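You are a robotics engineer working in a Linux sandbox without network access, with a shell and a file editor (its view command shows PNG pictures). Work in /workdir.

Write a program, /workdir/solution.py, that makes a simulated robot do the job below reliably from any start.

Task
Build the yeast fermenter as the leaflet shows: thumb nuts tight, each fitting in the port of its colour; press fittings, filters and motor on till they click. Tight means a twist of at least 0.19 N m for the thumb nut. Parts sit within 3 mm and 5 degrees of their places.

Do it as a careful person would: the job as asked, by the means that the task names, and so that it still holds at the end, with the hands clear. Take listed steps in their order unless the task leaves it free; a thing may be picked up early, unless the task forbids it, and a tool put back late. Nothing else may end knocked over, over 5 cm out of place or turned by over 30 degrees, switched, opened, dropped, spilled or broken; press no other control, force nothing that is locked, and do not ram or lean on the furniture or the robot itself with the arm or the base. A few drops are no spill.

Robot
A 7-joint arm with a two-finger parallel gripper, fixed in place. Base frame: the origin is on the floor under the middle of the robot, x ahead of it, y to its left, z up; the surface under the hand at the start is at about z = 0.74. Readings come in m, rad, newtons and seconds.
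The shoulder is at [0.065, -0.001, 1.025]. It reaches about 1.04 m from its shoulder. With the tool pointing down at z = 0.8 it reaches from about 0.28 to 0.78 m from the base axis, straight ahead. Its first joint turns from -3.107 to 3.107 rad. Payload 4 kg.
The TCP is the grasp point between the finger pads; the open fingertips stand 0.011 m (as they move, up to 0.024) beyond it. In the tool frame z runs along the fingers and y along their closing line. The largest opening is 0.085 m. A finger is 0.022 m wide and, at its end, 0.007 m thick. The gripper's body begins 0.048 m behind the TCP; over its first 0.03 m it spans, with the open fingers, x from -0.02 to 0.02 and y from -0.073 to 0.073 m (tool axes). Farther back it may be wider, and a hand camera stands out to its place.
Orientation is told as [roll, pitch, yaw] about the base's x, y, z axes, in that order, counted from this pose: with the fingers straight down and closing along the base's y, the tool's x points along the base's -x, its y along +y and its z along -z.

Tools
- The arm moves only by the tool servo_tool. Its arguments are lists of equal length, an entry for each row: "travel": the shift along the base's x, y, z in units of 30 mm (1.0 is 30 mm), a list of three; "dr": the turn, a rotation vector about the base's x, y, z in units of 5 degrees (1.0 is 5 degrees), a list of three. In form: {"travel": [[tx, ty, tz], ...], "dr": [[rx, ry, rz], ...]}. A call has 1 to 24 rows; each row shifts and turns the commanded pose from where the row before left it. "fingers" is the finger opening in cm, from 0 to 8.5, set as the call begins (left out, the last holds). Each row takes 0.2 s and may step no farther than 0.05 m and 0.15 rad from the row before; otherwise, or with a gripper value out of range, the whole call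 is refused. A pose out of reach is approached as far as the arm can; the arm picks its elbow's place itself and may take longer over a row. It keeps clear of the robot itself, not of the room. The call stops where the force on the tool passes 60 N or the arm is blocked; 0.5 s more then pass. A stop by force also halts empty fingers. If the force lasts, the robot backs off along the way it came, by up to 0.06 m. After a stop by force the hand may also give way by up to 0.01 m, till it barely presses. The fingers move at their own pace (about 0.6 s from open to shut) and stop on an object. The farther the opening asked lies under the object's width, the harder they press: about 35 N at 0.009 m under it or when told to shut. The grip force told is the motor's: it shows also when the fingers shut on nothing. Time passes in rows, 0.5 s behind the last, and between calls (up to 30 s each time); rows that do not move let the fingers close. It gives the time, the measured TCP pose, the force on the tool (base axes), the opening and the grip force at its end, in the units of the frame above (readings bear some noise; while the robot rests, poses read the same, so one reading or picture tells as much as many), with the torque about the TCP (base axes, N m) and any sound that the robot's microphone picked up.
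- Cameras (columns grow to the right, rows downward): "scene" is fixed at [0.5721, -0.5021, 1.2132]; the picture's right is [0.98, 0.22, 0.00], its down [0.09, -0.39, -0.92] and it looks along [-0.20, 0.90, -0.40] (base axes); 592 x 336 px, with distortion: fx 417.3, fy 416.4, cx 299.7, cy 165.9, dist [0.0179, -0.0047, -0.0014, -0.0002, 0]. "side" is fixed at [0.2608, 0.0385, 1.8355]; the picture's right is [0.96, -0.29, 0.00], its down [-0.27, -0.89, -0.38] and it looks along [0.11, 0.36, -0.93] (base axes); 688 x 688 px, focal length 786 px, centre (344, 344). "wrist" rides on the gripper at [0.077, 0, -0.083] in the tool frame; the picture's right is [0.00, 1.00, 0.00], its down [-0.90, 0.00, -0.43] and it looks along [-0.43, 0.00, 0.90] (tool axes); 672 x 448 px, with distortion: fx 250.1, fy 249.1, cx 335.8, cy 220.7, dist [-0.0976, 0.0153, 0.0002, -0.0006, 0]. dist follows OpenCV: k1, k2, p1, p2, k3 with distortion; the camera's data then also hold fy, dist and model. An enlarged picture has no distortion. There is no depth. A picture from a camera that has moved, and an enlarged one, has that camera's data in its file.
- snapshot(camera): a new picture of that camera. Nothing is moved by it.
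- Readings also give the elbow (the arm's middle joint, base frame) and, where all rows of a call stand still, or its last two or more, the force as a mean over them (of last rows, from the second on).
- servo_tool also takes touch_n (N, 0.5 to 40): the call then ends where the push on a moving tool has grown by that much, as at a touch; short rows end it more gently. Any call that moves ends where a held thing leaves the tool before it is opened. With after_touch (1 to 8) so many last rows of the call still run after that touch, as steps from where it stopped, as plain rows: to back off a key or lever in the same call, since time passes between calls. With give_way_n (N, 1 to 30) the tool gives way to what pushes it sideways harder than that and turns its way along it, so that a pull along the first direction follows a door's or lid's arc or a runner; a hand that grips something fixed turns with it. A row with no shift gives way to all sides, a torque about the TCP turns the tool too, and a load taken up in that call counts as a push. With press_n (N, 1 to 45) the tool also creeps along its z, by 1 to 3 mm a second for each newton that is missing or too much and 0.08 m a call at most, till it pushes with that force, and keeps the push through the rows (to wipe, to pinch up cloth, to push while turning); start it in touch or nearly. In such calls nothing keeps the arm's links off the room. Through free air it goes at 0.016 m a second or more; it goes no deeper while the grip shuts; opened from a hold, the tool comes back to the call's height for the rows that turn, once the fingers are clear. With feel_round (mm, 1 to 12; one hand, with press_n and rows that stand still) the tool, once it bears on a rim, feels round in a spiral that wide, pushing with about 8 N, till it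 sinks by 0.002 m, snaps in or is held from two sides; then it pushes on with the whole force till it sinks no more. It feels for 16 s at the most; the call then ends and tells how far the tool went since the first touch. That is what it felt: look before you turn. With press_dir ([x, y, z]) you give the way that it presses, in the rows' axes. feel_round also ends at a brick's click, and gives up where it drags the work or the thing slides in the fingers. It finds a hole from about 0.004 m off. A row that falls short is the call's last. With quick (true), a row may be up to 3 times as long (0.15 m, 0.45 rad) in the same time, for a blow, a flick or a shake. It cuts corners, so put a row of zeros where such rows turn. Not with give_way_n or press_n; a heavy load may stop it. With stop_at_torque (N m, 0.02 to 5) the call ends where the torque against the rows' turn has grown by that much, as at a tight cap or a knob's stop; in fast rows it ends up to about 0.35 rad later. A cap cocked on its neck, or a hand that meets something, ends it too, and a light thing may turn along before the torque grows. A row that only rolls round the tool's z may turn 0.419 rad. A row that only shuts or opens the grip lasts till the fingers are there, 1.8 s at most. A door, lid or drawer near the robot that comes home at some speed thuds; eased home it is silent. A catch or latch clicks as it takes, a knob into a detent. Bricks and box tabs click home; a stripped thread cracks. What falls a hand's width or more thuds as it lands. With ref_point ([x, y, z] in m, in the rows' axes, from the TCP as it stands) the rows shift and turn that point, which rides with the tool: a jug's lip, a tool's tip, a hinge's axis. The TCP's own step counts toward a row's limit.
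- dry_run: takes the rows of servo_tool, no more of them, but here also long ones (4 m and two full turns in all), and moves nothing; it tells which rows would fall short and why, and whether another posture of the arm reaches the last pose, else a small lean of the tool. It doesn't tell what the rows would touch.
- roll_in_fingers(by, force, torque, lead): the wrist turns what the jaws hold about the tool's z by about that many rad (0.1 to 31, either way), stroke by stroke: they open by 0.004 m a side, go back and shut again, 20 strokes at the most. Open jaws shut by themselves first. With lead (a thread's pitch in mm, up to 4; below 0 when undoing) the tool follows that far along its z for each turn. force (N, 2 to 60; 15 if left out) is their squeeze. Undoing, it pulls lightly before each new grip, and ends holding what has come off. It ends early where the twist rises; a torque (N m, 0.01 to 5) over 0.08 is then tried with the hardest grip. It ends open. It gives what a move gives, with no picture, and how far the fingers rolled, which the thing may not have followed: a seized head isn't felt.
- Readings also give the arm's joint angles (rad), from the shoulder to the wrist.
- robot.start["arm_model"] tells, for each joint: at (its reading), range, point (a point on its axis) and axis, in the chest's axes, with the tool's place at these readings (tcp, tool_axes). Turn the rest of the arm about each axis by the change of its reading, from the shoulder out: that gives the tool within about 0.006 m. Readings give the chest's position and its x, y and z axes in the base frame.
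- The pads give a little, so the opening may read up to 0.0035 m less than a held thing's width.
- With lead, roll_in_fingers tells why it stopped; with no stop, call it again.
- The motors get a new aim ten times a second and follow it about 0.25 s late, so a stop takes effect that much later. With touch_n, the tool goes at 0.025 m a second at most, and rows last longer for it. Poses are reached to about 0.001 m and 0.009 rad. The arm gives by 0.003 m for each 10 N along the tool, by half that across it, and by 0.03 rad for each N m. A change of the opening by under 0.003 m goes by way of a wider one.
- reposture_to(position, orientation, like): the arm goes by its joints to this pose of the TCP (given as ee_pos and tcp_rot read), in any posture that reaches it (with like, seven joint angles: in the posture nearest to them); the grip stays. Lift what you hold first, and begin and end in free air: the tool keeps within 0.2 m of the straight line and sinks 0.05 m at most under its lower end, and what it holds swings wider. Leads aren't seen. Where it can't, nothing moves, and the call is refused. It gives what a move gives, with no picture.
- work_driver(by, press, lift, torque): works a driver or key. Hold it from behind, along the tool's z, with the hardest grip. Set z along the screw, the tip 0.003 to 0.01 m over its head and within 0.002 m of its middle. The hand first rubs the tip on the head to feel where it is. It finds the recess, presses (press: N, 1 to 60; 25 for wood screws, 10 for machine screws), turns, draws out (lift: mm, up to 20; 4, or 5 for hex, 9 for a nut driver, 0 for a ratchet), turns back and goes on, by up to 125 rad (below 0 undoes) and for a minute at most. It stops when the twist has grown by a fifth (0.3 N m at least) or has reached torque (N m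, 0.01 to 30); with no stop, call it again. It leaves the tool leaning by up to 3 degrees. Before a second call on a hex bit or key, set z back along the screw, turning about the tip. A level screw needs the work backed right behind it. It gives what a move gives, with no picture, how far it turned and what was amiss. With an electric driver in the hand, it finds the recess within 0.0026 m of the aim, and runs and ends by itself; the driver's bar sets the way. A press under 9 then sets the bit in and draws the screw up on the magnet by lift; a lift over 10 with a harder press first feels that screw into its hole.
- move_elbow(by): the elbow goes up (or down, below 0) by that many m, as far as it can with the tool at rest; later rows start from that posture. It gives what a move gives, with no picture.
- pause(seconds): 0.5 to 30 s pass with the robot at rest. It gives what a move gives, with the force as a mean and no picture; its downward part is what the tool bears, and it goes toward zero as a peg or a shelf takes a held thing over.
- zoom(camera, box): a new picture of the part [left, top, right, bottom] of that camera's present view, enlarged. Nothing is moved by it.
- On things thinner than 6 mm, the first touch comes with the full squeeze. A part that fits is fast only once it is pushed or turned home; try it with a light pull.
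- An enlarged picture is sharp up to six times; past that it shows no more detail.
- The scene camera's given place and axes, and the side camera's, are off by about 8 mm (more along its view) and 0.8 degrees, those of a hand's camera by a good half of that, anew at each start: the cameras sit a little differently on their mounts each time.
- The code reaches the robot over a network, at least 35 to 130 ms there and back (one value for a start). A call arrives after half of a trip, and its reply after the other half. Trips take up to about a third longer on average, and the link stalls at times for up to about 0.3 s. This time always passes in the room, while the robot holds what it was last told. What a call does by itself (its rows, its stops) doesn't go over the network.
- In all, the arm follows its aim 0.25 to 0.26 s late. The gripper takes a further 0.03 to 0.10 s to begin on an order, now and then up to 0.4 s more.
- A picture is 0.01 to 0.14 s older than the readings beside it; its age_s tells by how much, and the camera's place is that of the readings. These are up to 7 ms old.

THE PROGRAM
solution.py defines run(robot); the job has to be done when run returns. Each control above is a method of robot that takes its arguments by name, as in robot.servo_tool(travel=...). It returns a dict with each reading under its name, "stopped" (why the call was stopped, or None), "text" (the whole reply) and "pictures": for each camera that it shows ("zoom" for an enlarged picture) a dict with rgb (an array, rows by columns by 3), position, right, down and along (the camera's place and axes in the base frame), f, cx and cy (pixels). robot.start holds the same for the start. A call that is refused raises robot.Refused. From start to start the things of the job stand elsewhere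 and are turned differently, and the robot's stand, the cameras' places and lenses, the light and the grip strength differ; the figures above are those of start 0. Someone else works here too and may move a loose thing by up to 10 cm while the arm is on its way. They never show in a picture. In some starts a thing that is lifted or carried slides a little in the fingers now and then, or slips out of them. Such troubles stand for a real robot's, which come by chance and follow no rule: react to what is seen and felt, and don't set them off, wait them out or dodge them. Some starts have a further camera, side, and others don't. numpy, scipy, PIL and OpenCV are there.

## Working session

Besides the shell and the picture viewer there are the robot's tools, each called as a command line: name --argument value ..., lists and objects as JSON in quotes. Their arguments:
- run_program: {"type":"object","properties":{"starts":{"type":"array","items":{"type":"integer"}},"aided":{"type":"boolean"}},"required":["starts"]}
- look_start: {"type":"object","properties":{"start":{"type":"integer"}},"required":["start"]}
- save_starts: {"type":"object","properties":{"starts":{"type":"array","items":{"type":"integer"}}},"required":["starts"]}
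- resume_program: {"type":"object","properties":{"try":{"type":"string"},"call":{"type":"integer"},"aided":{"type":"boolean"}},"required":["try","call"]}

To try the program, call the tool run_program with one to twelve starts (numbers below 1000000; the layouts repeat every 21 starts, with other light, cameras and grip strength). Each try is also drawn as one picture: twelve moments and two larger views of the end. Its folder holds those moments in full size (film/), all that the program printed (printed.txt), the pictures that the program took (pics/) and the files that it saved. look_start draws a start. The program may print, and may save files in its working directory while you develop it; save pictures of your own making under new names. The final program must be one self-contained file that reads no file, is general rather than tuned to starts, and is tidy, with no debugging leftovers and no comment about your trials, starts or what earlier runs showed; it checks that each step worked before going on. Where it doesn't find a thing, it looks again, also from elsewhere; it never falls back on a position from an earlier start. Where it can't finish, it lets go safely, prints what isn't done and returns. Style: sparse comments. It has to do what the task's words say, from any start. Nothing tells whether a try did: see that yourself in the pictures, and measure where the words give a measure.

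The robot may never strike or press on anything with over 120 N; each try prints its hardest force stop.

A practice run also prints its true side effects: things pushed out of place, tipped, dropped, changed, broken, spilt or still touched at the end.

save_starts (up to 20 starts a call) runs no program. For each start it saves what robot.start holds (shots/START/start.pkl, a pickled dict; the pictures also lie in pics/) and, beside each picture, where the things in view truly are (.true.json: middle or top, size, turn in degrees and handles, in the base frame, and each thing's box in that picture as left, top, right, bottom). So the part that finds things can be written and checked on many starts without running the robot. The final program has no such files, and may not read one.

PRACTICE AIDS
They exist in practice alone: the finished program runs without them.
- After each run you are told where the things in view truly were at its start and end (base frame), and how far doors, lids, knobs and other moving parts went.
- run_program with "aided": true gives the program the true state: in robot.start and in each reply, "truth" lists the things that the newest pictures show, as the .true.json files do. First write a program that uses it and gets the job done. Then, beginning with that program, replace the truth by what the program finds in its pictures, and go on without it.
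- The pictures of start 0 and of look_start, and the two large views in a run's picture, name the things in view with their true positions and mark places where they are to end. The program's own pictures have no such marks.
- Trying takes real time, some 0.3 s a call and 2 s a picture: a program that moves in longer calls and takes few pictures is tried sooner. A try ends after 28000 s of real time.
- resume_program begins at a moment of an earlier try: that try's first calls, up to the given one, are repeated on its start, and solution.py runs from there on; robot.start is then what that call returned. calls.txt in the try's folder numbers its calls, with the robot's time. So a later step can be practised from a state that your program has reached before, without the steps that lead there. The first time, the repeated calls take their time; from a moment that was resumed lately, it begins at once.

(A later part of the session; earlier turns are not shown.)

```bash
cd /workdir; sed -n 1,420p src/f_job.py
```

```text
# ---------------------------------------------------------------- the parts

TRAY_TOP, BLOCK_TOP, RACK_TOP = 8.0, 32.0, 122.0
STEEPEST, SLANT = np.radians([61, 47])
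ODD_LEANS = np.radians([15, 35, 55, 72, 110])
FLOOR = Model(solid((200, 0), (200, 200)))


class Choice(NamedTuple):
    hand: Pose
    opening: float
    cost: float = 0.0
    makeshift: bool = False


class Part:
    """A loose part. The fingertips reach down to `floor` on it and close across `width`, `off` from its axis.

    It rests at one of the heights `rests` over the bench, in a stand whose top is at `stand`; `stem` goes into a port.
    Its shape repeats after a turn by `period`, or is round. Loose on the bench it leans by one of `leans` degrees.
    """

    def __init__(self, name, model, look, width, floor, pad=10.0, off=0.0, play=12.0, period=0.0,
                 rests=(0.0,), stand=0.0, trust=0.55, leans=(0, 90), stem=0.0):
        self.name, self.model, self.look, self.period, self.trust = name, model, look, period, trust
        self.width, self.floor, self.pad, self.off, self.opening = width, floor, pad, off, width + play
        self.rests, self.stand, self.leans, self.stem = rests, stand, np.radians(leans), stem
        self.pose, self.sunk, self.placed, self.home = None, 0.0, False, None

    def sunk_at(self, point):
        return max(BENCH + self.stand - point[2], 0.0) if point[2] > BENCH + 2 else 0.0

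    def rest(self, pose, sunk=0.0, placed=False):
        self.pose, self.sunk, self.placed = pose, sunk, placed
        if sunk and not placed:
            self.home = pose

    def evened(self, pose):
        """The measured pose, rid of what is only noise."""
        model, R = self.model, pose.R
        if not self.period:
            R = leaning(pose)
        if pose.lean < 0.03 + 0.8 / model.radius:
            R = turn(pose.yaw)
        lowest = model.lowest(pose)
        return model.resting(np.array([*pose(model.middle)[:2], lowest if lowest > BENCH + 3 else BENCH]), R)

    def alike(self):
        """Its pose and, if it has fallen over and both its ends are the same, that pose end for end."""
        ends = (0, np.pi) if self.model in (CAGE, SPACER, IMPELLER) and self.pose.lean > 0.5 else (0,)
        return [self.pose.turned(end * self.pose.R[:, 1], self.pose(self.model.middle)) for end in ends]

    def grip(self, pose, yaw, slant, side=1, higher=0.0):
        """A pose of the hand round the part, with yaw and slant in the part's own axes."""
        R, tips = hand_axes(yaw, slant), fingertips(self.width)
        height = self.floor + higher + self.pad * abs(np.cos(slant)) + 11 * abs(np.sin(slant))
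        hand = pose @ Pose(height * UP + side * self.off * R[:, 1] - (tips - self.pad) * R[:, 2], R)
        lowest = hand([0, 0, tips])[2] - abs(hand.R[2, :2]) @ [11, self.width / 2 + 7]
        return hand.raised(max(self.model.lowest(pose) + 1.5 - lowest, 0))

    def grips(self):
        """The usual grips; their cost grows with the hand's tilt and its slant against the part."""
        yaws = np.arange(24) * np.pi / 12
        if self.model in (IMPELLER, PLATE):
            yaws = (self.model is IMPELLER) * np.pi / 2 + np.arange(6) * np.pi / 3
        elif self.model is CAGE:
            yaws = np.add.outer(np.arange(4) * np.pi / 2, np.radians([28, 45, 62])).ravel()
        slants = np.radians([0, 5, 10, 18, 26, 34, 42, 50, 60, 75, 90, 105, 120, 135, 150, 165, 180])
        slants = np.union1d(slants, -slants)
        sides, shifts = (1, -1) if self.off else (1,), (0, 8) if self.model is PLUG else (0,)
        for pose, slant, yaw, side, higher in product(self.alike(), slants, yaws, sides, shifts):
            if abs(abs(slant) - pose.lean) > STEEPEST or (self.off and abs(slant) > 1):
                continue
            hand = self.grip(pose, yaw, slant, side, higher)
            tilt, askew = np.pi - hand.lean, abs(hand.R[2, 1])
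            if tilt < STEEPEST and askew < (0.5 if self.period or self.off else 0.15):
                cost = 5 * bool(slant) + 60 * abs(slant) + 20 * tilt + 150 * askew + 3 * higher + 100 * (abs(slant) > SLANT)
                yield Choice(hand, self.opening, cost)

    def pinches(self):
        """Makeshift grips, across the part or end to end, that serve to take it out of a tight spot."""
        skin, axis, half = self.pose(self.model.skin), self.pose.R[:, 2], self.model.height / 2
        yaws = bearing(axis) + np.arange(24 * (self.model.radius < 30)) * np.pi / 12
        for yaw, tilt, roll in product(yaws, np.radians(np.arange(-60, 61, 15)), (0, -0.22, 0.22)):
            R = hand_axes(yaw, tilt) @ spin([roll, 0, 0])
            along = abs(R[:, 1] @ axis)
            heights = np.linspace(4 - half, half - 4, 2 + int(half / 7)) if along < 0.23 else [0] * int(along > 0.97 or half < 10)
            for height, shift, depth in product(heights, (0, -7, 7), (2.5, 7)):
                tips = self.pose((half + height) * UP) + R @ [shift, 0, depth]
                x, y, z = ((skin - tips) @ R).T
                width = 2 * abs(y[(abs(x) < 13) & (z < 2)]).max(initial=0)
                if 3 < width < 70 and z[abs(x) < 22].min() > -55:
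                    cost = 200 + 20 * abs(tilt) + 90 * abs(roll) + 0.4 * abs(height) + 2 * abs(shift) - 3 * depth + 100 * along * (1 - along)
                    yield Choice(Pose(tips, R).backed(fingertips(width)), round(width + 7), cost, True)

    def depth_in(self, hand):
        """How far the part stands back between the fingers."""
        return fingertips(self.width) - hand.inv()(self.bounds(self.pose, 0))[:, 2].min()

    def prisms(self):
        """The part as obstacles. A ring in its place is made lower, since the fingers set the next one round its rim."""
        ends = [(self.pose(at), self.pose(at + z * UP), r) for at, r, z in self.model.posts]
        lower = 25 if self.placed and self.off else 0
        return [prism(a, b, max(a[2], b[2]) + r * np.sin(self.pose.lean) - lower, r) for a, b, r in ends]

    def bounds(self, pose, margin, sunk=0.0):
        around = np.arange(16) * np.pi / 8
        heights = np.linspace(sunk - margin / 2, self.model.height + margin / 2, 4)
        return pose(polar(self.model.radius + margin, around, heights[:, None]).reshape(-1, 3))


def kit():
    """The parts, in the order in which they are best told apart."""
    def probe(colour, model):
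        return Part(colour + " probe", model, Look(((9.1, 134),), (colour, 0, 8, 134)), 18, 106, 12,
                    rests=(22,), stand=RACK_TOP, leans=(88,), stem=100)

    def air_filter(colour):
        return Part(colour + " filter", FILTER, Look(((15, 28.7),), (colour, 6, 13, 30)), 30, 11,
                    rests=(TRAY_TOP, 0), leans=(0, 27, 90, 139))

    def impeller(name):
        return Part(name, IMPELLER, Look(((17.5, 8), (8.6, 14), (4.5, 14)), ("steel", 10, 16, 8)), 48, 2.5, 6,
                    play=14, period=np.pi / 3, rests=(TRAY_TOP, 0))

    def nut(name):
        return Part(name, NUT, Look(((13, 17), (3.2, 17)), ("black", 5, 12.5, 17)), 25.5, 4, 7,
                    play=16, trust=0.45, leans=(0, 52, 90, 180))

    parts = [
        Part("base", BASE, Look(((90, 21), (60.5, 22), (55.3, 22)), ("white", 65, 85, 22)), 0, 0, period=2 * np.pi, trust=0.45),
        Part("head plate", PLATE, Look(((66, 8), (15, 28)), ("white", 52, 64, 8)), 30, 12, 9, play=9,
             period=2 * np.pi, leans=(0,)),
        Part("gasket", GASKET, Look(((64.7, 12), (55.5, 12)), ("red", 57, 63, 12)), 9.5, 6.5, 3, 60, 18,
             trust=0.3, leans=(0,)),
        Part("cage", CAGE, Look(((54.5, 95.5), (51.5, 95.5), (54.5, 15.5))), 3, 86, 5, 53, 18, np.pi / 2, trust=0.45),
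        Part("glass", GLASS, Look(((60, 120), (60, 0))), 4, 95, 12, 58, 16, trust=0.3, leans=(0,)),
        Part("motor", MOTOR, Look(((20, 73), (5.8, 81)), ("black", 8, 17, 75)), 40, 48, 13, trust=0.45),
        probe("yellow", THIN_PROBE), probe("green", PROBE), probe("red", PROBE),
        Part("sparger", SPARGER, Look(((9.1, 144),), ("blue", 5, 8, 144)), 18, 116, 12,
             rests=(12,), stand=RACK_TOP, leans=(88,), stem=110),
        air_filter("orange"), air_filter("blue"), impeller("lower impeller"), impeller("upper impeller"),
        Part("plug", PLUG, Look(((9.3, 42),), ("white", 0, 8, 42)), 18, 26.5,
             rests=(10, 0), stand=BLOCK_TOP, leans=(0, 90, 180), stem=22),
        Part("spacer", SPACER, Look(((8, 28), (4.5, 28)), ("white", 5, 7.5, 28)), 16, 5, play=16, rests=(TRAY_TOP, 0)),
        Part("condenser", CONDENSER, Look(((11, 73), (4, 81))), 22, 46, 12,
             rests=(10,), stand=BLOCK_TOP, leans=(90,), stem=22),
        Part("shaft", SHAFT, Look(((7, 34), (4, 131))), 8, 105, 15, play=22,
             rests=(4,), stand=BLOCK_TOP, leans=(92,)),
        nut("nut 1"), nut("nut 2"), nut("nut 3")]
    return {part.name: part for part in parts}


def stand_under(parts, holes, *boxes):
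    """Obstacles of the sizes (length, width, height), laid along the parts that are still in the stand's holes."""
    found = {hole: part.pose.p for hole, part in zip(holes, parts) if part.pose and part.sunk}
    if len(found) < 2:
        return []
    along, middle = np.polyfit(list(found), list(found.values()), 1)
    return [prism(middle - length / 2 * along, middle + length / 2 * along, BENCH + height, half_width=width / 2)
            for length, width, height in boxes]


def tray_under(parts):
    pegs = [part.pose.p for part in parts if part.pose and part.pose.p[2] > BENCH + 4]
    if len(pegs) < 2:
        return []
    a, b = max(product(pegs, pegs), key=lambda ends: gap(*ends))
    tray = prism(a - 30 * unit(b - a), b + 30 * unit(b - a), BENCH + TRAY_TOP - 1, half_width=34)
    return [tray] + [prism(peg, peg, BENCH + 22, 3.5) for peg in pegs]


# ---------------------------------------------------------------- looking and moving

class Bench:
    """Knows where the things are, and moves the hand among them."""

    def __init__(self, robot):
        self.arm = Arm(robot)
        self.parts = kit()
        self.base, self.glass, self.plate = (self.parts[name] for name in ("base", "glass", "head plate"))
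        self.stands, self.unseen, self.gains = Obstacles(), [], None
        self.middle, self.first_map, self.last_map = None, None, None
        self.held, self.in_hand = None, None

    def others(self, but):
        return [part for part in self.parts.values() if part.pose and part not in (but, self.held)]

    def obstacles(self, but=None):
        return self.stands + self.unseen + [piece for part in self.others(but) for piece in part.prisms()]

    def travel(self, goal, opening=None):
        arm, body, obstacles = self.arm, hand_cloud(round(max(self.arm.opening, opening or 0))), self.obstacles()
        if self.held:
            body = np.concatenate([body, self.held.bounds(self.in_hand, 0)])
        else:
            # The empty hand passes loose things at a height that also clears them if they have been moved.
            loose = [part for part in self.others(self.base) if not part.placed]
            obstacles += [prism(part.pose.p, part.pose.p, BENCH + part.model.height, part.model.radius + 100) for part in loose]
        arm.travel(goal, body, obstacles, bool(self.held), opening)
        if not arm.is_at(goal, 10) and Posture(goal).margin > 0:
            arm.unwind()
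            arm.travel(goal, body, obstacles, bool(self.held), opening)

    def choose(self, choices, but=None, lift=30.0):
        obstacles, best, least = self.obstacles(but), None, np.inf
        for choice in sorted(choices, key=lambda choice: choice.cost):
            if choice.cost < least and (total := choice.cost + strain(choice.hand, choice.opening, obstacles, lift)) < least:
                best, least = choice, total
        return best

    def look_round(self, points, back, rolls=(-1.3, 0.0, 1.3)):
        """Views of the points from several sides, with the hand at least that far back from their middle."""
        middle, views = points.mean(0), []
        for roll in rolls:
            places = [Choice(Pose(middle, hand_axes(bearing(middle - SHOULDER) + np.pi, tilt) @ turn(-roll)).backed(back + more),
                             round(self.arm.opening), 60 * abs(tilt) + 0.3 * more)
                      for tilt in (-0.3, 0, 0.3, 0.6, 0.8) for more in (0, 50, 100, 160)]
            if place := self.choose(places, lift=0):
                self.travel(place.hand)
                views.append(self.arm.view_of(points))
        return views

    def camera_at(self, azimuth, radius, height, tilt):
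        R = hand_axes(azimuth + np.pi, np.radians(tilt))
        return Pose(SHOULDER * [1, 1, 0] + polar(radius, azimuth, BENCH + height) - R @ CAMERA.p, R)

    def scan(self, *place):
        """Pictures of all that shows ahead of the fingers."""
        self.travel(self.camera_at(*place), None if self.held else 85)
        return [self.arm.view((across, 0.29), 0.5) for across in (0.29, 0.71)]

    def survey(self, shift=0.0):
        middle = bearing(self.middle - SHOULDER) + shift
        far = [(middle + np.radians(side), 500, 400, 27) for side in (-39, -13, 13, 39)]
        near = [(middle + np.radians(side), 430, 390, 0) for side in (42, 14, -14, -42)]
        return [view for place in far + near for view in self.scan(*place)]

    def facing(self, part, views, pose):
        """The pose, turned about the part's own axis as suits the views."""
        if part is self.plate:
            yaws = np.radians(np.arange(0, 360, 4))
            rims = polar(8.5, np.arange(6) * np.pi / 3)
            matches = [colour_matches(views, pose(np.concatenate([(PORTS[colour] + rims) @ turn(-yaw) for yaw in yaws])),
                                      colour, self.gains)[0] for colour in HUES]
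            return pose @ Pose(R=turn(yaws[np.sum(matches, 0).reshape(len(yaws), -1).sum(1).argmax()]))
        changes = grid((2, 2), (2, 2), None, None, None, (0.1, 0.033))
        sectors = np.arange(0, part.period - 0.01, np.pi / 15)
        scores = [Freedom(pose @ Pose(R=turn(yaw)), np.zeros(6), pose.R).scores(views, part.model, changes, 1.2) for yaw in sectors]
        _, best = max(((s.max(), yaw + changes[s.argmax(), 5]) for s, yaw in zip(scores, sectors)), default=(0, 0))
        return pose @ Pose(R=turn(best))

    def tint(self, part, views, pose, hiding):
        """How well the part's face has its colour."""
        if not part.look.face:
            return 1.0
        colour, inner, outer, z = part.look.face
        points = pose(polar(0.25 * inner + 0.75 * outer, np.arange(16) * np.pi / 8, z - 3 * np.sin(pose.lean)))
        matches, shown = colour_matches(views, points, colour, self.gains, hiding)
        return matches[shown].mean() if shown.any() else 0.5

    def neighbours(self, part, pose):
        near = [other for other in self.others(part) if gap(other.pose.p, pose.p) < other.model.radius + part.model.size + 90]
        return [(other.model, other.pose) for other in near] + [(self.stands, Pose())]

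    def match(self, part, views, freedom, changes=None, blur=0.6, tries=3, sunk=0.0):
        """Fits the part to the views; gives a merit, which is above 1 where it is surely there, and its pose."""
        ground = [(FLOOR, freedom.pose.raised(sunk - FLOOR.height))] if sunk else []
        hiding = ground + self.neighbours(part, freedom.pose)
        pose, share = fit(views, part.model, freedom, changes, blur, hiding, tries)
        if not share:
            return 0.0, pose
        outlines = [(view, pose(view.outline(part.model, pose, ground)[0])) for view in views]
        bare = max((view.shows(points, hiding).mean() for view, points in outlines if len(points)), default=0)
        return share * min(2.2 * bare, 1) * (0.4 + 0.6 * self.tint(part, views, pose, hiding)) / part.trust, pose

    def examine(self, part, views, point, slack):
        """The merit and pose of the part, standing about at the point."""
        sunk = part.sunk_at(point)
        views = best_views(views, part.bounds(Pose(point), 0, sunk), 1 if slack > 5 else 3)
        if not views:
            return 0.0, None
        spread = [slack, slack, slack if slack > 5 else 0.3, 0, 0, 0.1 if part.period else 0]
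        changes = grid((slack, slack / 4), (slack, slack / 4), None, None, None, (0.06, 0.03) if part.period else None)
        merit, pose = self.match(part, views, Freedom(self.facing(part, views, Pose(point)), spread), changes, slack / 5, 1, sunk)
        return merit, Pose([*pose.p[:2], point[2]], pose.R)

    def identify(self, part, view, point, reach, leans):
        """The likeliest (merit, pose) of a part that has come to rest near the point with one of these leans."""
        model, found = part.model, []
        step = np.clip(max(model.size / 30, reach / 18), 1.5, 4)
        for lean in leans:
            lying, trials = np.sin(lean) > 0.1, []
            changes = grid((reach, step), (reach, step), None, None, None, (0.13, 1.5 * step / model.size) if lying else None)
            for yaw in np.arange(24 if lying else 1) * np.pi / 12:
                pose = model.resting(point, turn(yaw) @ spin([0, lean, 0]))
                freedom = Freedom(pose, np.zeros(6), pivot=pose(model.middle))
                scores = freedom.scores([view], model, changes, step / 2)
                trials.append((scores.max(), freedom.at(changes[scores.argmax()])))
            for _, pose in sorted(trials, key=lambda trial: -trial[0])[:3]:
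                freedom = Freedom(self.facing(part, [view], pose), [3, 3, 4, 0.05, 0.05, 0.1], pivot=pose(model.middle))
                found.append(self.match(part, [view], freedom, grid((3, 1), (3, 1), (6, 6), None, None, (0.06, 0.02)), 0.8, 1))
        return sorted(found, key=lambda entry: -entry[0])[:4]

    def sightings(self, part, chart, slack=3.0):
        """Poses at which the map shows the part standing, the likeliest first."""
        taken = [(other.pose.p, other.model.radius * (0.8 if other is self.plate else 1) + 0.5 * part.model.radius)
                 for other in self.others(part)]
        doubtful = []
        for point in (point for z in part.rests for point in chart.candidates(part.look, BENCH + z, taken, slack / 3)):
            merit, pose = self.examine(part, chart.views, point, slack)
            merit -= 0.3 * (gap(point, SHOULDER) > 780)
            if merit > 1.2:
                yield pose
            elif merit > 0.8:
                doubtful.append((merit, pose))
        yield from (pose for _, pose in sorted(doubtful, key=lambda entry: -entry[0]))

    def find(self, part, chart, slack=3.0):
        if pose := next(self.sightings(part, chart, slack), None):
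            part.rest(pose, part.sunk_at(pose.p))
        return bool(pose)

    def find_base(self):
        start = bearing(self.arm.hand.p - SHOULDER)
        self.arm.reposture([self.camera_at(start + side, radius, 490, 8) for side in (0, 0.2, -0.2) for radius in (500, 540)])
        for side in np.radians([0, 40, -40, 80, -80]):
            views = self.scan(start + side, 500, 490, 8)
            self.gains = white_balance(views)
            if self.find(self.base, Map(views, polar(500, start + side), 560, self.gains), 8.0):
                self.middle = self.base.pose.p + polar(20, bearing(self.base.pose.p - SHOULDER))
                return
        raise Trouble("the base is nowhere to be seen")

    def calibrate(self):
        """Finds the camera's true place on the hand by looking at the head plate from all round."""
        pose, views = self.plate.pose, []
        for roll, x, y, z in ((0, 0, 0, 110), (1.6, 0, 0, 110), (0.8, 0, 170, 205), (-0.8, 0, -170, 205),
                              (-1.6, 0, 0, 110), (0, -60, 0, 205)):
            R = hand_axes(bearing(pose.p - SHOULDER) + np.pi + roll)
            self.travel(Pose(pose.p + R @ [x, y, 0] + z * UP, R), 40)
            views.append(self.arm.view_of(self.plate.bounds(pose, 15)))
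        mount, pose, share = calibrate(views, PLATE, pose, self.arm.mount)
        if share > 0.65:
            self.arm.mount = mount
            self.plate.rest(Pose([*pose.p[:2], BENCH], pose.R))
        return share > 0.65

    def chart(self, views):
        for view in views:
            view.mount(self.arm.mount)
        self.gains = white_balance(views)
        self.last_map = Map(views, self.middle, 600, self.gains)
        self.first_map = self.first_map or self.last_map
        return self.last_map

    def take_stock(self):
        self.find_base()
        for shift in (0.0, 0.2, -0.2):
            views = self.survey(shift)
            if self.find(self.plate, self.chart(views), 8.0) and self.calibrate():
                break
        else:
            raise Trouble("the head plate could not be measured")
        self.chart(self.first_map.views)
        for shift in (0.2, -0.2, None):
            chart = self.chart(views)
            for part in self.parts.values():
                if part.pose is None or part is self.base:
                    self.find(part, chart)
            if all(part.pose for part in self.parts.values()) or shift is None:
                break
            views = self.survey(shift)
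        rack, block, tray = ([self.parts[name] for name in names] for names in (
            ("red probe", "green probe", "yellow probe", "sparger"), ("shaft", "condenser", "plug"),
            ("lower impeller", "upper impeller", "spacer", "orange filter", "blue filter")))
        self.stands += stand_under(rack, (-75, -25, 25, 75), (222, 33, RACK_TOP), (222, 74, 5))
        self.stands += stand_under(block, (-55, 0, 55), (171, 50, BLOCK_TOP)) + tray_under(tray)
        self.stands += chart.card(self.base.pose)
        self.measure_base()

    def measure_base(self):
        base = self.base
        views = self.look_round(base.bounds(base.pose, 6), 135)
        changes = grid((4, 1), (4, 1), None, None, None, (0.06, 0.03))
        turns = [Freedom(base.pose @ Pose(R=turn(yaw)), [3, 3, 0.3, 0, 0, 0.05]) for yaw in np.radians([0, 115, -115, 130, -130])]
        pose, share = max((fit(views, BASE, freedom, changes, tries=1) for freedom in turns), key=lambda found: found[1])
        if share < base.trust:
            raise Trouble("the base could not be measured")
        base.pose = Pose([*pose.p[:2], BENCH], pose.R)

    def follow_base(self):
        """Measures the base again, in case it has been pushed, and moves what is built on it along."""
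        base = self.base
        views = self.look_round(base.bounds(base.pose, 20), 170)
        changes = grid((18, 1.5), (18, 1.5), None, None, None, (0.24, 0.03))
        merit, pose = self.match(base, views, Freedom(base.pose, [5, 5, 0.3, 0, 0, 0.1]), changes, 1.0)
        if merit > 1 and abs(pose(STUDS) - base.pose(STUDS))[:, :2].max() > 0.8:
            moved = Pose([*pose.p[:2], BENCH], pose.R) @ base.pose.inv()
            for part in [base] + [part for part in self.others(base) if part.placed]:
                part.pose = moved @ part.pose

    def measure(self, part, reach, rise=0.0, all_round=False):
        """The pose of a part that is within reach of where it is thought to be, or None."""
        bounds = part.bounds(part.pose, max(reach, rise) + 3, part.sunk)
        views = self.look_round(bounds, 110) if all_round else [self.arm.view_of(bounds)]
        spread = [reach, reach, rise, 0, 0, 0.2 if part.period else 0]
        changes = grid((reach, 1), (reach, 1), (rise, 1), None, None, (0.06, 0.03) if part.period else None)
        merit, pose = self.match(part, views, Freedom(part.pose, spread), changes, sunk=part.sunk)
        if views and part.model.lines:
            merit, pose = self.match(part, views, Freedom(self.facing(part, views, pose), spread))
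        return pose if merit > 0.9 else None

    def is_free(self, part, pose):
        """Tells if the part could lie at the pose, in view of the other things."""
        solid_things = self.stands + [piece for other in self.others(part) if not other.off for piece in other.prisms()]
        side, above = beside(part.bounds(pose, -0.3 * part.model.radius), solid_things)
        return part.model.lowest(pose) > BENCH - 3.5 and ((side < 0) & (above < 0)).any(1).mean() < 0.4

    def inspect(self, part, point, reach, leans):
```

```bash
cd /workdir; sed -n 421,820p src/f_job.py
```

```text
        """Looks for the part near the point from three sides; tells if it is there."""
        model, extent = part.model, reach + part.model.size / 2
        ring = point + polar(extent, np.arange(16) * np.pi / 8)
        views = self.look_round(np.concatenate([ring, ring + 1.5 * model.radius * UP]), 70 + extent)
        coarse = grid(None, (42, 3), None, (0.3, 0.05), None, (0.3, 0.05))
        fine = grid((3, 1.5), (6, 3), (3, 1.5), (0.07, 0.017), None, (0.07, 0.017))
        best, most = None, 1.05
        for view in views:
            for _, pose in self.identify(part, view, point, reach, leans):
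                axes = axes_round(unit(pose(model.middle) - view.camera.p), view.camera.R[:, 0])
                for changes, blur in ((coarse, 1.2), (fine, 0.7)):
                    freedom = Freedom(pose, [3, 10, 3, 0.1, 0.1, 0.1], axes, pose(model.middle))
                    merit, pose = self.match(part, views, freedom, changes, blur, 2)
                    if merit > most and self.is_free(part, pose):
                        best, most = pose, merit
                    if merit < 0.7 * most:
                        break
        if best:
            part.rest(part.evened(best))
        return bool(best)

    def places(self, part, chart, last, leans, count):
        """Where the part may have come to rest, as (point, reach), the likeliest first."""
        on_vessel = [(self.base.pose.p + height * UP, 70) for height in ((150, 25) if self.glass.placed else (25,))]
        doubtful, reach = [], 0.3 * part.model.size + 14
        for point in sorted(chart.newcomers(self.first_map, part.model), key=lambda point: gap(point, last))[:count]:
            views = best_views(chart.views, part.bounds(Pose(point), 10), 2)
            found = [entry for view in views for entry in self.identify(part, view, point, reach, leans)]
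            found = [(merit, pose) for merit, pose in found if self.is_free(part, pose)]
            merit, pose = max(found, key=lambda entry: entry[0], default=(0, Pose(point)))
            place = np.array([*pose(part.model.middle)[:2], BENCH]), reach
            if merit > 1:
                yield place
            else:
                doubtful.append((merit, place))
        yield from on_vessel
        yield from (place for _, place in sorted(doubtful, key=lambda entry: -entry[0])[:4])
        yield np.array([*last[:2], BENCH]), 70

    def search(self, part, last):
        """Finds a part that was last known to be at a point, however it has come to rest."""
        for shift, leans, count in ((0.0, part.leans, 30), (0.2, np.union1d(part.leans, ODD_LEANS), 8)):
            part.rest(None)
            self.arm.rise(BENCH + 300)
            chart = self.chart(self.survey(shift))
            for pose in islice(self.sightings(part, chart), 3):
                if sunk := part.sunk_at(pose.p):
                    part.rest(pose, sunk)
                if self.measure(part, 4, all_round=True) if sunk else self.inspect(part, pose.p, 12, part.leans):
                    return
                part.rest(None)
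            if any(self.inspect(part, *place, leans) for place in self.places(part, chart, last, leans, count)):
                return
        raise Trouble(f"the {part.name} is nowhere to be seen")


# ---------------------------------------------------------------- the job

STACK_TOP, NUT_START, NUT_SEAT, NUT_TORQUE = 164.5, 159.0, 153.5, 0.26
ROUND_ABOUT = np.concatenate([np.zeros((2, 3)), polar(1.2, np.radians([0, 120, 240])), polar(2.0, np.radians([60, 180, 300]))])


class Job(Bench):
    def __init__(self, robot):
        super().__init__(robot)
        self.grip, self.seat, self.lost_at, self.failed = None, None, None, []

    def plan_grip(self, part):
        def best(grips):
            misses = [(grip, sum(np.trace(grip.hand.R.T @ R) > 2.85 for R in self.failed)) for grip in grips]
            return self.choose([grip._replace(cost=grip.cost + 60 * n) for grip, n in misses], part, max(part.sunk + 12, 55))

        grip = (not self.failed and best(part.grips())) or best([*part.grips(), *part.pinches()])
        if grip is None:
            raise Trouble(f"there is no way to reach the {part.name}")
        return grip

    def reach_for(self, part):
        """Brings the open fingers round the part."""
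        for _ in range(3):
            if part.pose is None:
                self.search(part, self.middle if self.lost_at is None else self.lost_at)
            self.unseen = []
            grip = self.plan_grip(part)
            self.travel(grip.hand.backed(part.depth_in(grip.hand) + 30), grip.opening)
            if pose := self.measure(part, 9) or self.measure(part, 9, all_round=True):
                part.pose = pose
                return self.enclose(part, self.plan_grip(part))
            self.lost_at, part.pose = part.pose.p, None
        raise Trouble(f"the {part.name} could not be measured")

    def enclose(self, part, grip):
        self.grip, hand, depth = grip, grip.hand, part.depth_in(grip.hand) + 4
        self.travel(hand.backed(depth), grip.opening)
        if not self.arm.is_at(hand.backed(depth), 6) or self.arm.descend(depth, 8, hand.R[:, 2]):
            self.failed.append(hand.R)
            raise Trouble(f"the fingers do not get round the {part.name}")

    def holding(self):
        if self.grip.makeshift:
            return 1 < self.arm.opening < self.grip.opening - 3
        width = self.held.width
        return max(width - 5.0, 0.7) < self.arm.opening < width + (5 if self.held.off else 2.5)

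    def check_hold(self):
        if not self.holding():
            raise Trouble(f"the {self.held.name} has left the fingers")

    def pick(self, part):
        arm = self.arm
        self.reach_for(part)
        arm.fingers(0)
        part.pose = min(part.alike(), key=lambda pose: pose.R[:, 2] @ arm.hand.R[:, 2])
        self.held, self.in_hand = part, arm.hand.inv() @ part.pose
        if not self.grip.makeshift:
            self.in_hand.p[1] = np.sign(self.in_hand.p[1]) * part.off
        if not self.holding():
            self.held = None
            self.failed.append(arm.aim.R)
            arm.fingers(self.grip.opening)
            raise Trouble(f"the fingers missed the {part.name}")
        if arm.line(arm.aim.raised(part.sunk + 15), step=20):
            raise Trouble(f"the {part.name} could not be lifted")
        self.check_hold()
        self.failed = []

    @property
    def carried(self):
        return self.arm.hand @ self.in_hand

    def measure_held(self):
        self.check_hold()
        part = self.held
        for margin, changes in ((9, grid((2, 1), None, (10, 1), None, (0.1, 0.02), (0.3, 0.02) if part is self.plate else None)),
                                (35, grid((14, 1), None, (24, 1), None, (0.5, 0.025), None))):
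            view = self.arm.view_of(part.bounds(self.carried, margin))
            spread = [0.5, 0.4, 4, 0.03 if part.off else 0.004, 0.03, 0.1 if part.period or part.off else 0]
            pivot = view.hand([0, 0, fingertips(part.width) - part.pad])
            freedom = Freedom(view.hand @ self.in_hand, np.multiply(spread, margin / 9), axes_round(view.hand.R[:, 1], UP), pivot)
            found, share = fit([view], part.model, freedom, changes)
            if share > 0.7 * part.trust:
                self.in_hand = view.hand.inv() @ found
                return
        raise BadGrip(f"the {part.name} is not in the fingers as it should be")

    def hand_for(self, pose):
        return pose @ self.in_hand.inv()

    def placing(self, pose, cost=0.0):
        return Choice(self.hand_for(pose), self.grip.opening, cost)

    def bring(self, seat, clear, stop=0.0):
        """Holds the part `clear` over its seat; gives the seat, turned as suits the hand."""
        part = self.held
        yaws = np.arange(0, 2 * np.pi - 0.01, part.period if part.model in (PLATE, CAGE) else np.pi / 12)
        for _ in range(3):
            place = self.choose([self.placing(seat @ Pose(stop * UP, turn(yaw))) for yaw in yaws], lift=clear - stop)
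            if place is None or self.grip.makeshift or self.in_hand.lean < np.pi - SLANT:
                break
            self.seat = (place.hand @ self.in_hand).raised(-stop)
            self.travel(self.hand_for(self.seat.raised(clear)))
            self.measure_held()
            if self.carried.lean < 0.12:
                return self.seat if part.period else Pose(seat.p, seat.R @ turn(wrap(self.carried.yaw - seat.yaw)))
        raise BadGrip(f"the {part.name} cannot be set in its place with this grip")

    def height_over(self, seat):
        return self.carried.p[2] - seat.p[2]

    def insert(self, seat, gate, to, arrived):
        """Lowers the part toward `to`, through a narrow place at `gate`; both are heights over the seat.

        Where the part is stopped before it has arrived, it is measured anew and tried a little to the side.
        """
        part, arm = self.held, self.arm
        arm.heard = ""
        for offset in ROUND_ABOUT:
            arm.settle_at(self.hand_for(seat.shifted(offset).raised(gate + 2.5)), 0.7 if part.off or part.model in (PLATE, MOTOR) else 1.2)
            self.check_hold()
            arm.descend(self.height_over(seat) - to, 5 if part.off else 10)
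            self.check_hold()
            if arrived():
                return
            arm.line(arm.aim.raised(gate + 8 - self.height_over(seat)), step=20, rest=3)
            self.measure_held()
        raise BadGrip(f"the {part.name} does not go down")

    def let_go(self, pose, sunk=0.0, placed=True):
        part, self.held = self.held, None
        self.arm.fingers(self.grip.opening)
        part.rest(pose, sunk, placed)
        self.arm.line(self.arm.aim.backed(max(part.depth_in(self.arm.aim), 10) + 30), step=25, rest=3)

    def check_seated(self, part, allowed=3.0):
        """Gives the height over the bench at which the part is seen."""
        for all_round in (False, True):
            pose = self.measure(part, 2.0 if all_round else 0.2, 8.0, all_round)
            if pose and pose.p[2] - part.pose.p[2] < allowed + (not all_round):
                return pose.p[2] - BENCH
        self.lost_at, part.pose, part.placed = part.pose.p, pose, False
        raise Trouble(f"the {part.name} is not in its place")

    def free_spots(self, part):
        """Ways to put the held part on the bare bench: best upright, else lying so that it is easy to grip."""
        model, obstacles = part.model, self.obstacles()
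        x, y, z = FINGERS_DOWN @ self.in_hand.R[:, 2]
        tilts = [wrap(side * lean - np.arctan2(x, z)) for lean in {*part.leans, part.pose.lean} for side in (1, -1)]
        tilts = [0.0] if abs(y) > 0.7 else [tilt for tilt in tilts if -SLANT < tilt < STEEPEST + 0.1]
        for spot, tilt, yaw in product(self.last_map.clearings(model.radius + 12), tilts, np.arange(12) * np.pi / 6):
            pose = model.resting(spot, hand_axes(yaw, tilt) @ self.in_hand.R)
            room = min(self.last_map.room_round(part.bounds(pose, 0)), clearance(part.bounds(pose, 0), obstacles))
            if room > 8:
                short = np.clip(BENCH + 2.5 - self.hand_for(pose)(hand_cloud(round(self.arm.opening)))[:, 2].min(), 0, 8)
                next_grip = part.grip(Pose(pose.p, leaning(pose)), 0, -min(pose.lean, max(0.73, pose.lean - 0.84)))
                awkward = min(strain(next_grip, part.opening, obstacles, 55), 200)
                yield self.placing(pose.raised(short), 100 * pose.lean + 4 * short - room + awkward)

    def set_down(self):
        """Puts the held part back in its stand, else on a free spot, else where it was."""
        part = self.held
        homeward = part.home and not self.grip.makeshift and self.in_hand.lean > np.pi - STEEPEST
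        homes = [self.placing(part.home @ Pose(R=turn(yaw))) for yaw in np.arange(24) * np.pi / 12 if homeward]
        if place := self.choose(homes, lift=part.stand):
            pose, sunk = place.hand @ self.in_hand, part.sunk_at(part.home.p)
            with suppress(BadGrip):
                self.travel(place.hand.raised(sunk + 14))
                self.measure_held()
                self.insert(pose, sunk, -4, lambda: self.height_over(pose) < 5)
                return self.let_go(pose, sunk, placed=False)
        place = self.choose([*self.free_spots(part), *[self.placing(part.pose, 600)] * (not part.sunk)], lift=20)
        if place is None:
            raise Trouble(f"there is no place to put the {part.name} down")
        self.travel(place.hand.raised(20))
        self.arm.descend(21, 3)
        self.let_go(part.evened(place.hand @ self.in_hand), placed=False)

    def stack(self, part, guide, height, gate, stop):
        """Sets the part over the guide's middle; the fingers can follow it down to `stop` over its seat."""
        seat = Pose([*self.parts[guide].pose.p[:2], BENCH + height], self.base.pose.R)
        seat = self.bring(seat, max(gate, 30) + 14 if part.model is SHAFT else STACK_TOP + 14 - height, stop)
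        self.insert(seat, gate, stop or -4, lambda: self.height_over(seat) < stop + 4)
        self.let_go(seat)
        self.check_seated(part)
        if part.model in (GLASS, CAGE):
            self.glass.pose = self.measure(self.glass, 3.0) or self.glass.pose

    def resists_pull(self):
        return self.arm.follow([self.arm.aim.raised(k / 2) for k in range(1, 13)], touch_n=3)

    def start_nut(self, part, stud):
        seat = self.bring(self.base.pose @ Pose(stud + NUT_START * UP), 16.5)
        self.insert(seat, 2.5, NUT_SEAT - NUT_START, self.resists_pull)
        self.let_go(seat)
        self.check_seated(part)

    def screw(self, part, by):
        """Turns a nut down its stud; gives how far it went before it came tight on the plate, or None."""
        arm, rolled, tight = self.arm, 0.0, False
        grip = self.choose([grip for grip in part.grips() if grip.hand.lean > np.pi - 0.01], part)
        if grip is None:
            raise Trouble(f"there is no way to reach the {part.name}")
        self.enclose(part, grip)
        while rolled < by - 1 and not tight:
            reply = arm.call("roll_in_fingers", by=min(by - rolled, 31.0), force=15, torque=NUT_TORQUE, lead=1.0)
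            arm.aim = arm.hand
            rolled += max(abs(reply["fingers rolled"]), 0.2)
            tight = "torque asked" in (reply["stopped"] or "")
        self.held = part
        self.let_go(Pose([*part.pose.p[:2], max(part.pose.p[2] - rolled / (2 * np.pi), BENCH + NUT_SEAT)]))
        height = self.check_seated(part, 8.0)
        if BENCH + height > part.pose.p[2] + 2.5:
            part.pose = Pose([*part.pose.p[:2], BENCH + height])
        return rolled if tight and height < NUT_SEAT + 3.5 else None

    def tighten_nuts(self):
        """Runs all nuts down, then tightens them in turn till none moves any more."""
        nuts, firm = list(zip((part for part in self.parts.values() if part.model is NUT), STUDS)), 0
        for nut, stud in nuts[::-1] + nuts * 6:
            try:
                if not nut.placed:
                    self.install(nut.name, self.start_nut, stud)
                rolled = self.screw(nut, 28 if nut.pose.p[2] > BENCH + NUT_START - 0.5 else 15)
            except Trouble:
                self.arm.line(self.arm.aim.backed(30), step=20)
                self.follow_base()
                rolled = None
            firm = firm + 1 if rolled is not None and rolled < 1.5 else 0
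            if firm == 3:
                return
        raise Trouble("the nuts do not come tight")

    def press_on(self, part, below, place, gate):
        arm = self.arm
        seat = self.bring(self.parts[below].pose @ Pose(place), gate + 14)
        self.insert(seat, gate, -4, lambda: "snap" in arm.heard or self.height_over(seat) < 6)
        for force in (12, 20, 26):
            if "snap" not in arm.heard:
                arm.follow([arm.aim] * 4, press_n=force, press_dir=[0, 0, -1])
        if "snap" not in arm.heard:
            raise BadGrip(f"the {part.name} does not click")
        self.let_go(seat, part.stem)
        self.check_seated(part)

    def recover(self, part, trouble):
        """Draws back after a step that failed; tells if the part has dropped into its place."""
        arm = self.arm
        if self.held and self.holding():
            arm.line(arm.aim.raised(40), step=20)
            if isinstance(trouble, BadGrip):
                self.set_down()
                self.follow_base()
            return False
        if self.held:
            bounds = part.bounds(self.carried, 0)
            self.held, self.lost_at, part.pose = None, self.carried.p, None
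            top = bounds[:, 2].max() + min(rise_needed(bounds, self.obstacles(), part.model.size - part.model.height), 0)
            self.unseen = [prism(self.lost_at, self.lost_at, top, part.model.radius + 30)]
        arm.follow([arm.aim] * 4, self.grip.opening if self.grip else None)
        arm.line(arm.aim.backed(50), step=20)
        if part.pose is None and self.seat and gap(self.lost_at, self.seat.p) < 20:
            part.rest(self.seat, part.stem, True)
            self.check_seated(part)
            self.unseen = []
            return True
        return False

    def install(self, name, step, *where):
        part = self.parts[name]
        self.seat, self.unseen, self.failed = None, [], []
        for attempts_left in range(9, -1, -1):
            try:
                if self.held is not part:
                    self.pick(part)
                return step(part, *where)
            except Trouble as trouble:
                if not attempts_left:
                    raise
                with suppress(Trouble):
                    if self.recover(part, trouble) and (step != self.press_on or "snap" in self.arm.heard):
                        return

    def withdraw(self):
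        """Leaves whatever is held at rest, and takes the hand away."""
        arm = self.arm
        with suppress(Trouble):
            if self.held and self.holding():
                self.set_down()
        with suppress(Trouble):
            if self.held and self.holding():
                arm.descend(arm.hand.p[2] - BENCH, 3)
            arm.fingers(self.grip.opening if self.held else arm.opening)
            self.held = None
            arm.line(arm.aim.raised(70), step=20, rest=2)

    def measure_plate(self):
        plate = self.plate
        views = self.look_round(plate.bounds(plate.pose, 6), 85, (-0.9, 0.9))
        nuts = [(part.model, part.pose) for part in self.parts.values() if part.model is NUT]
        pose, share = fit(views, PLATE, Freedom(plate.pose, [1, 1, 1, 0.01, 0.01, 0.02]), hiding=nuts)
        if share > plate.trust:
            plate.pose = pose

    def steps(self):
        yield "finding the parts", self.take_stock
        for name, *where in (("shaft", "base", 29.5, 28, 0), ("lower impeller", "base", 63.5, 101, 38),
                             ("spacer", "base", 77.5, 87, 23), ("upper impeller", "base", 105.5, 59, 0),
                             ("glass", "base", 22.3, 8, 0), ("cage", "glass", 30, 112, 28),
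                             ("gasket", "glass", 133.3, 9, 0), ("head plate", "base", 145, 19.5, 0)):
            yield name, partial(self.install, name, self.stack, *where)
        for number, stud in enumerate(STUDS, 1):
            yield f"nut {number}", partial(self.install, f"nut {number}", self.start_nut, stud)
        yield "tightening the nuts", self.tighten_nuts
        yield "measuring the head plate", self.measure_plate
        for name, colour in (("yellow probe", "yellow"), ("green probe", "green"), ("red probe", "red"),
                             ("plug", "white"), ("condenser", "orange"), ("sparger", "blue")):
            stem = self.parts[name].stem
            yield name, partial(self.install, name, self.press_on, "head plate", PORTS[colour] - stem * UP, stem)
        for name, below, height, gate in (("orange filter", "condenser", CONDENSER.height - 10, 10),
                                          ("blue filter", "sparger", SPARGER.height - 10, 10), ("motor", "head plate", 15.2, 14)):
            yield name, partial(self.install, name, self.press_on, below, height * UP, gate)


def run(robot):
    job = Job(robot)
    steps = list(job.steps())
    for done, (_, step) in enumerate(steps):
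        try:
            step()
        except Trouble as trouble:
            print(f"Stopped: {trouble}. Not done: {', '.join(name for name, _ in steps[done:])}.")
            break
    else:
        print("The fermenter is built.")
    job.withdraw()
```

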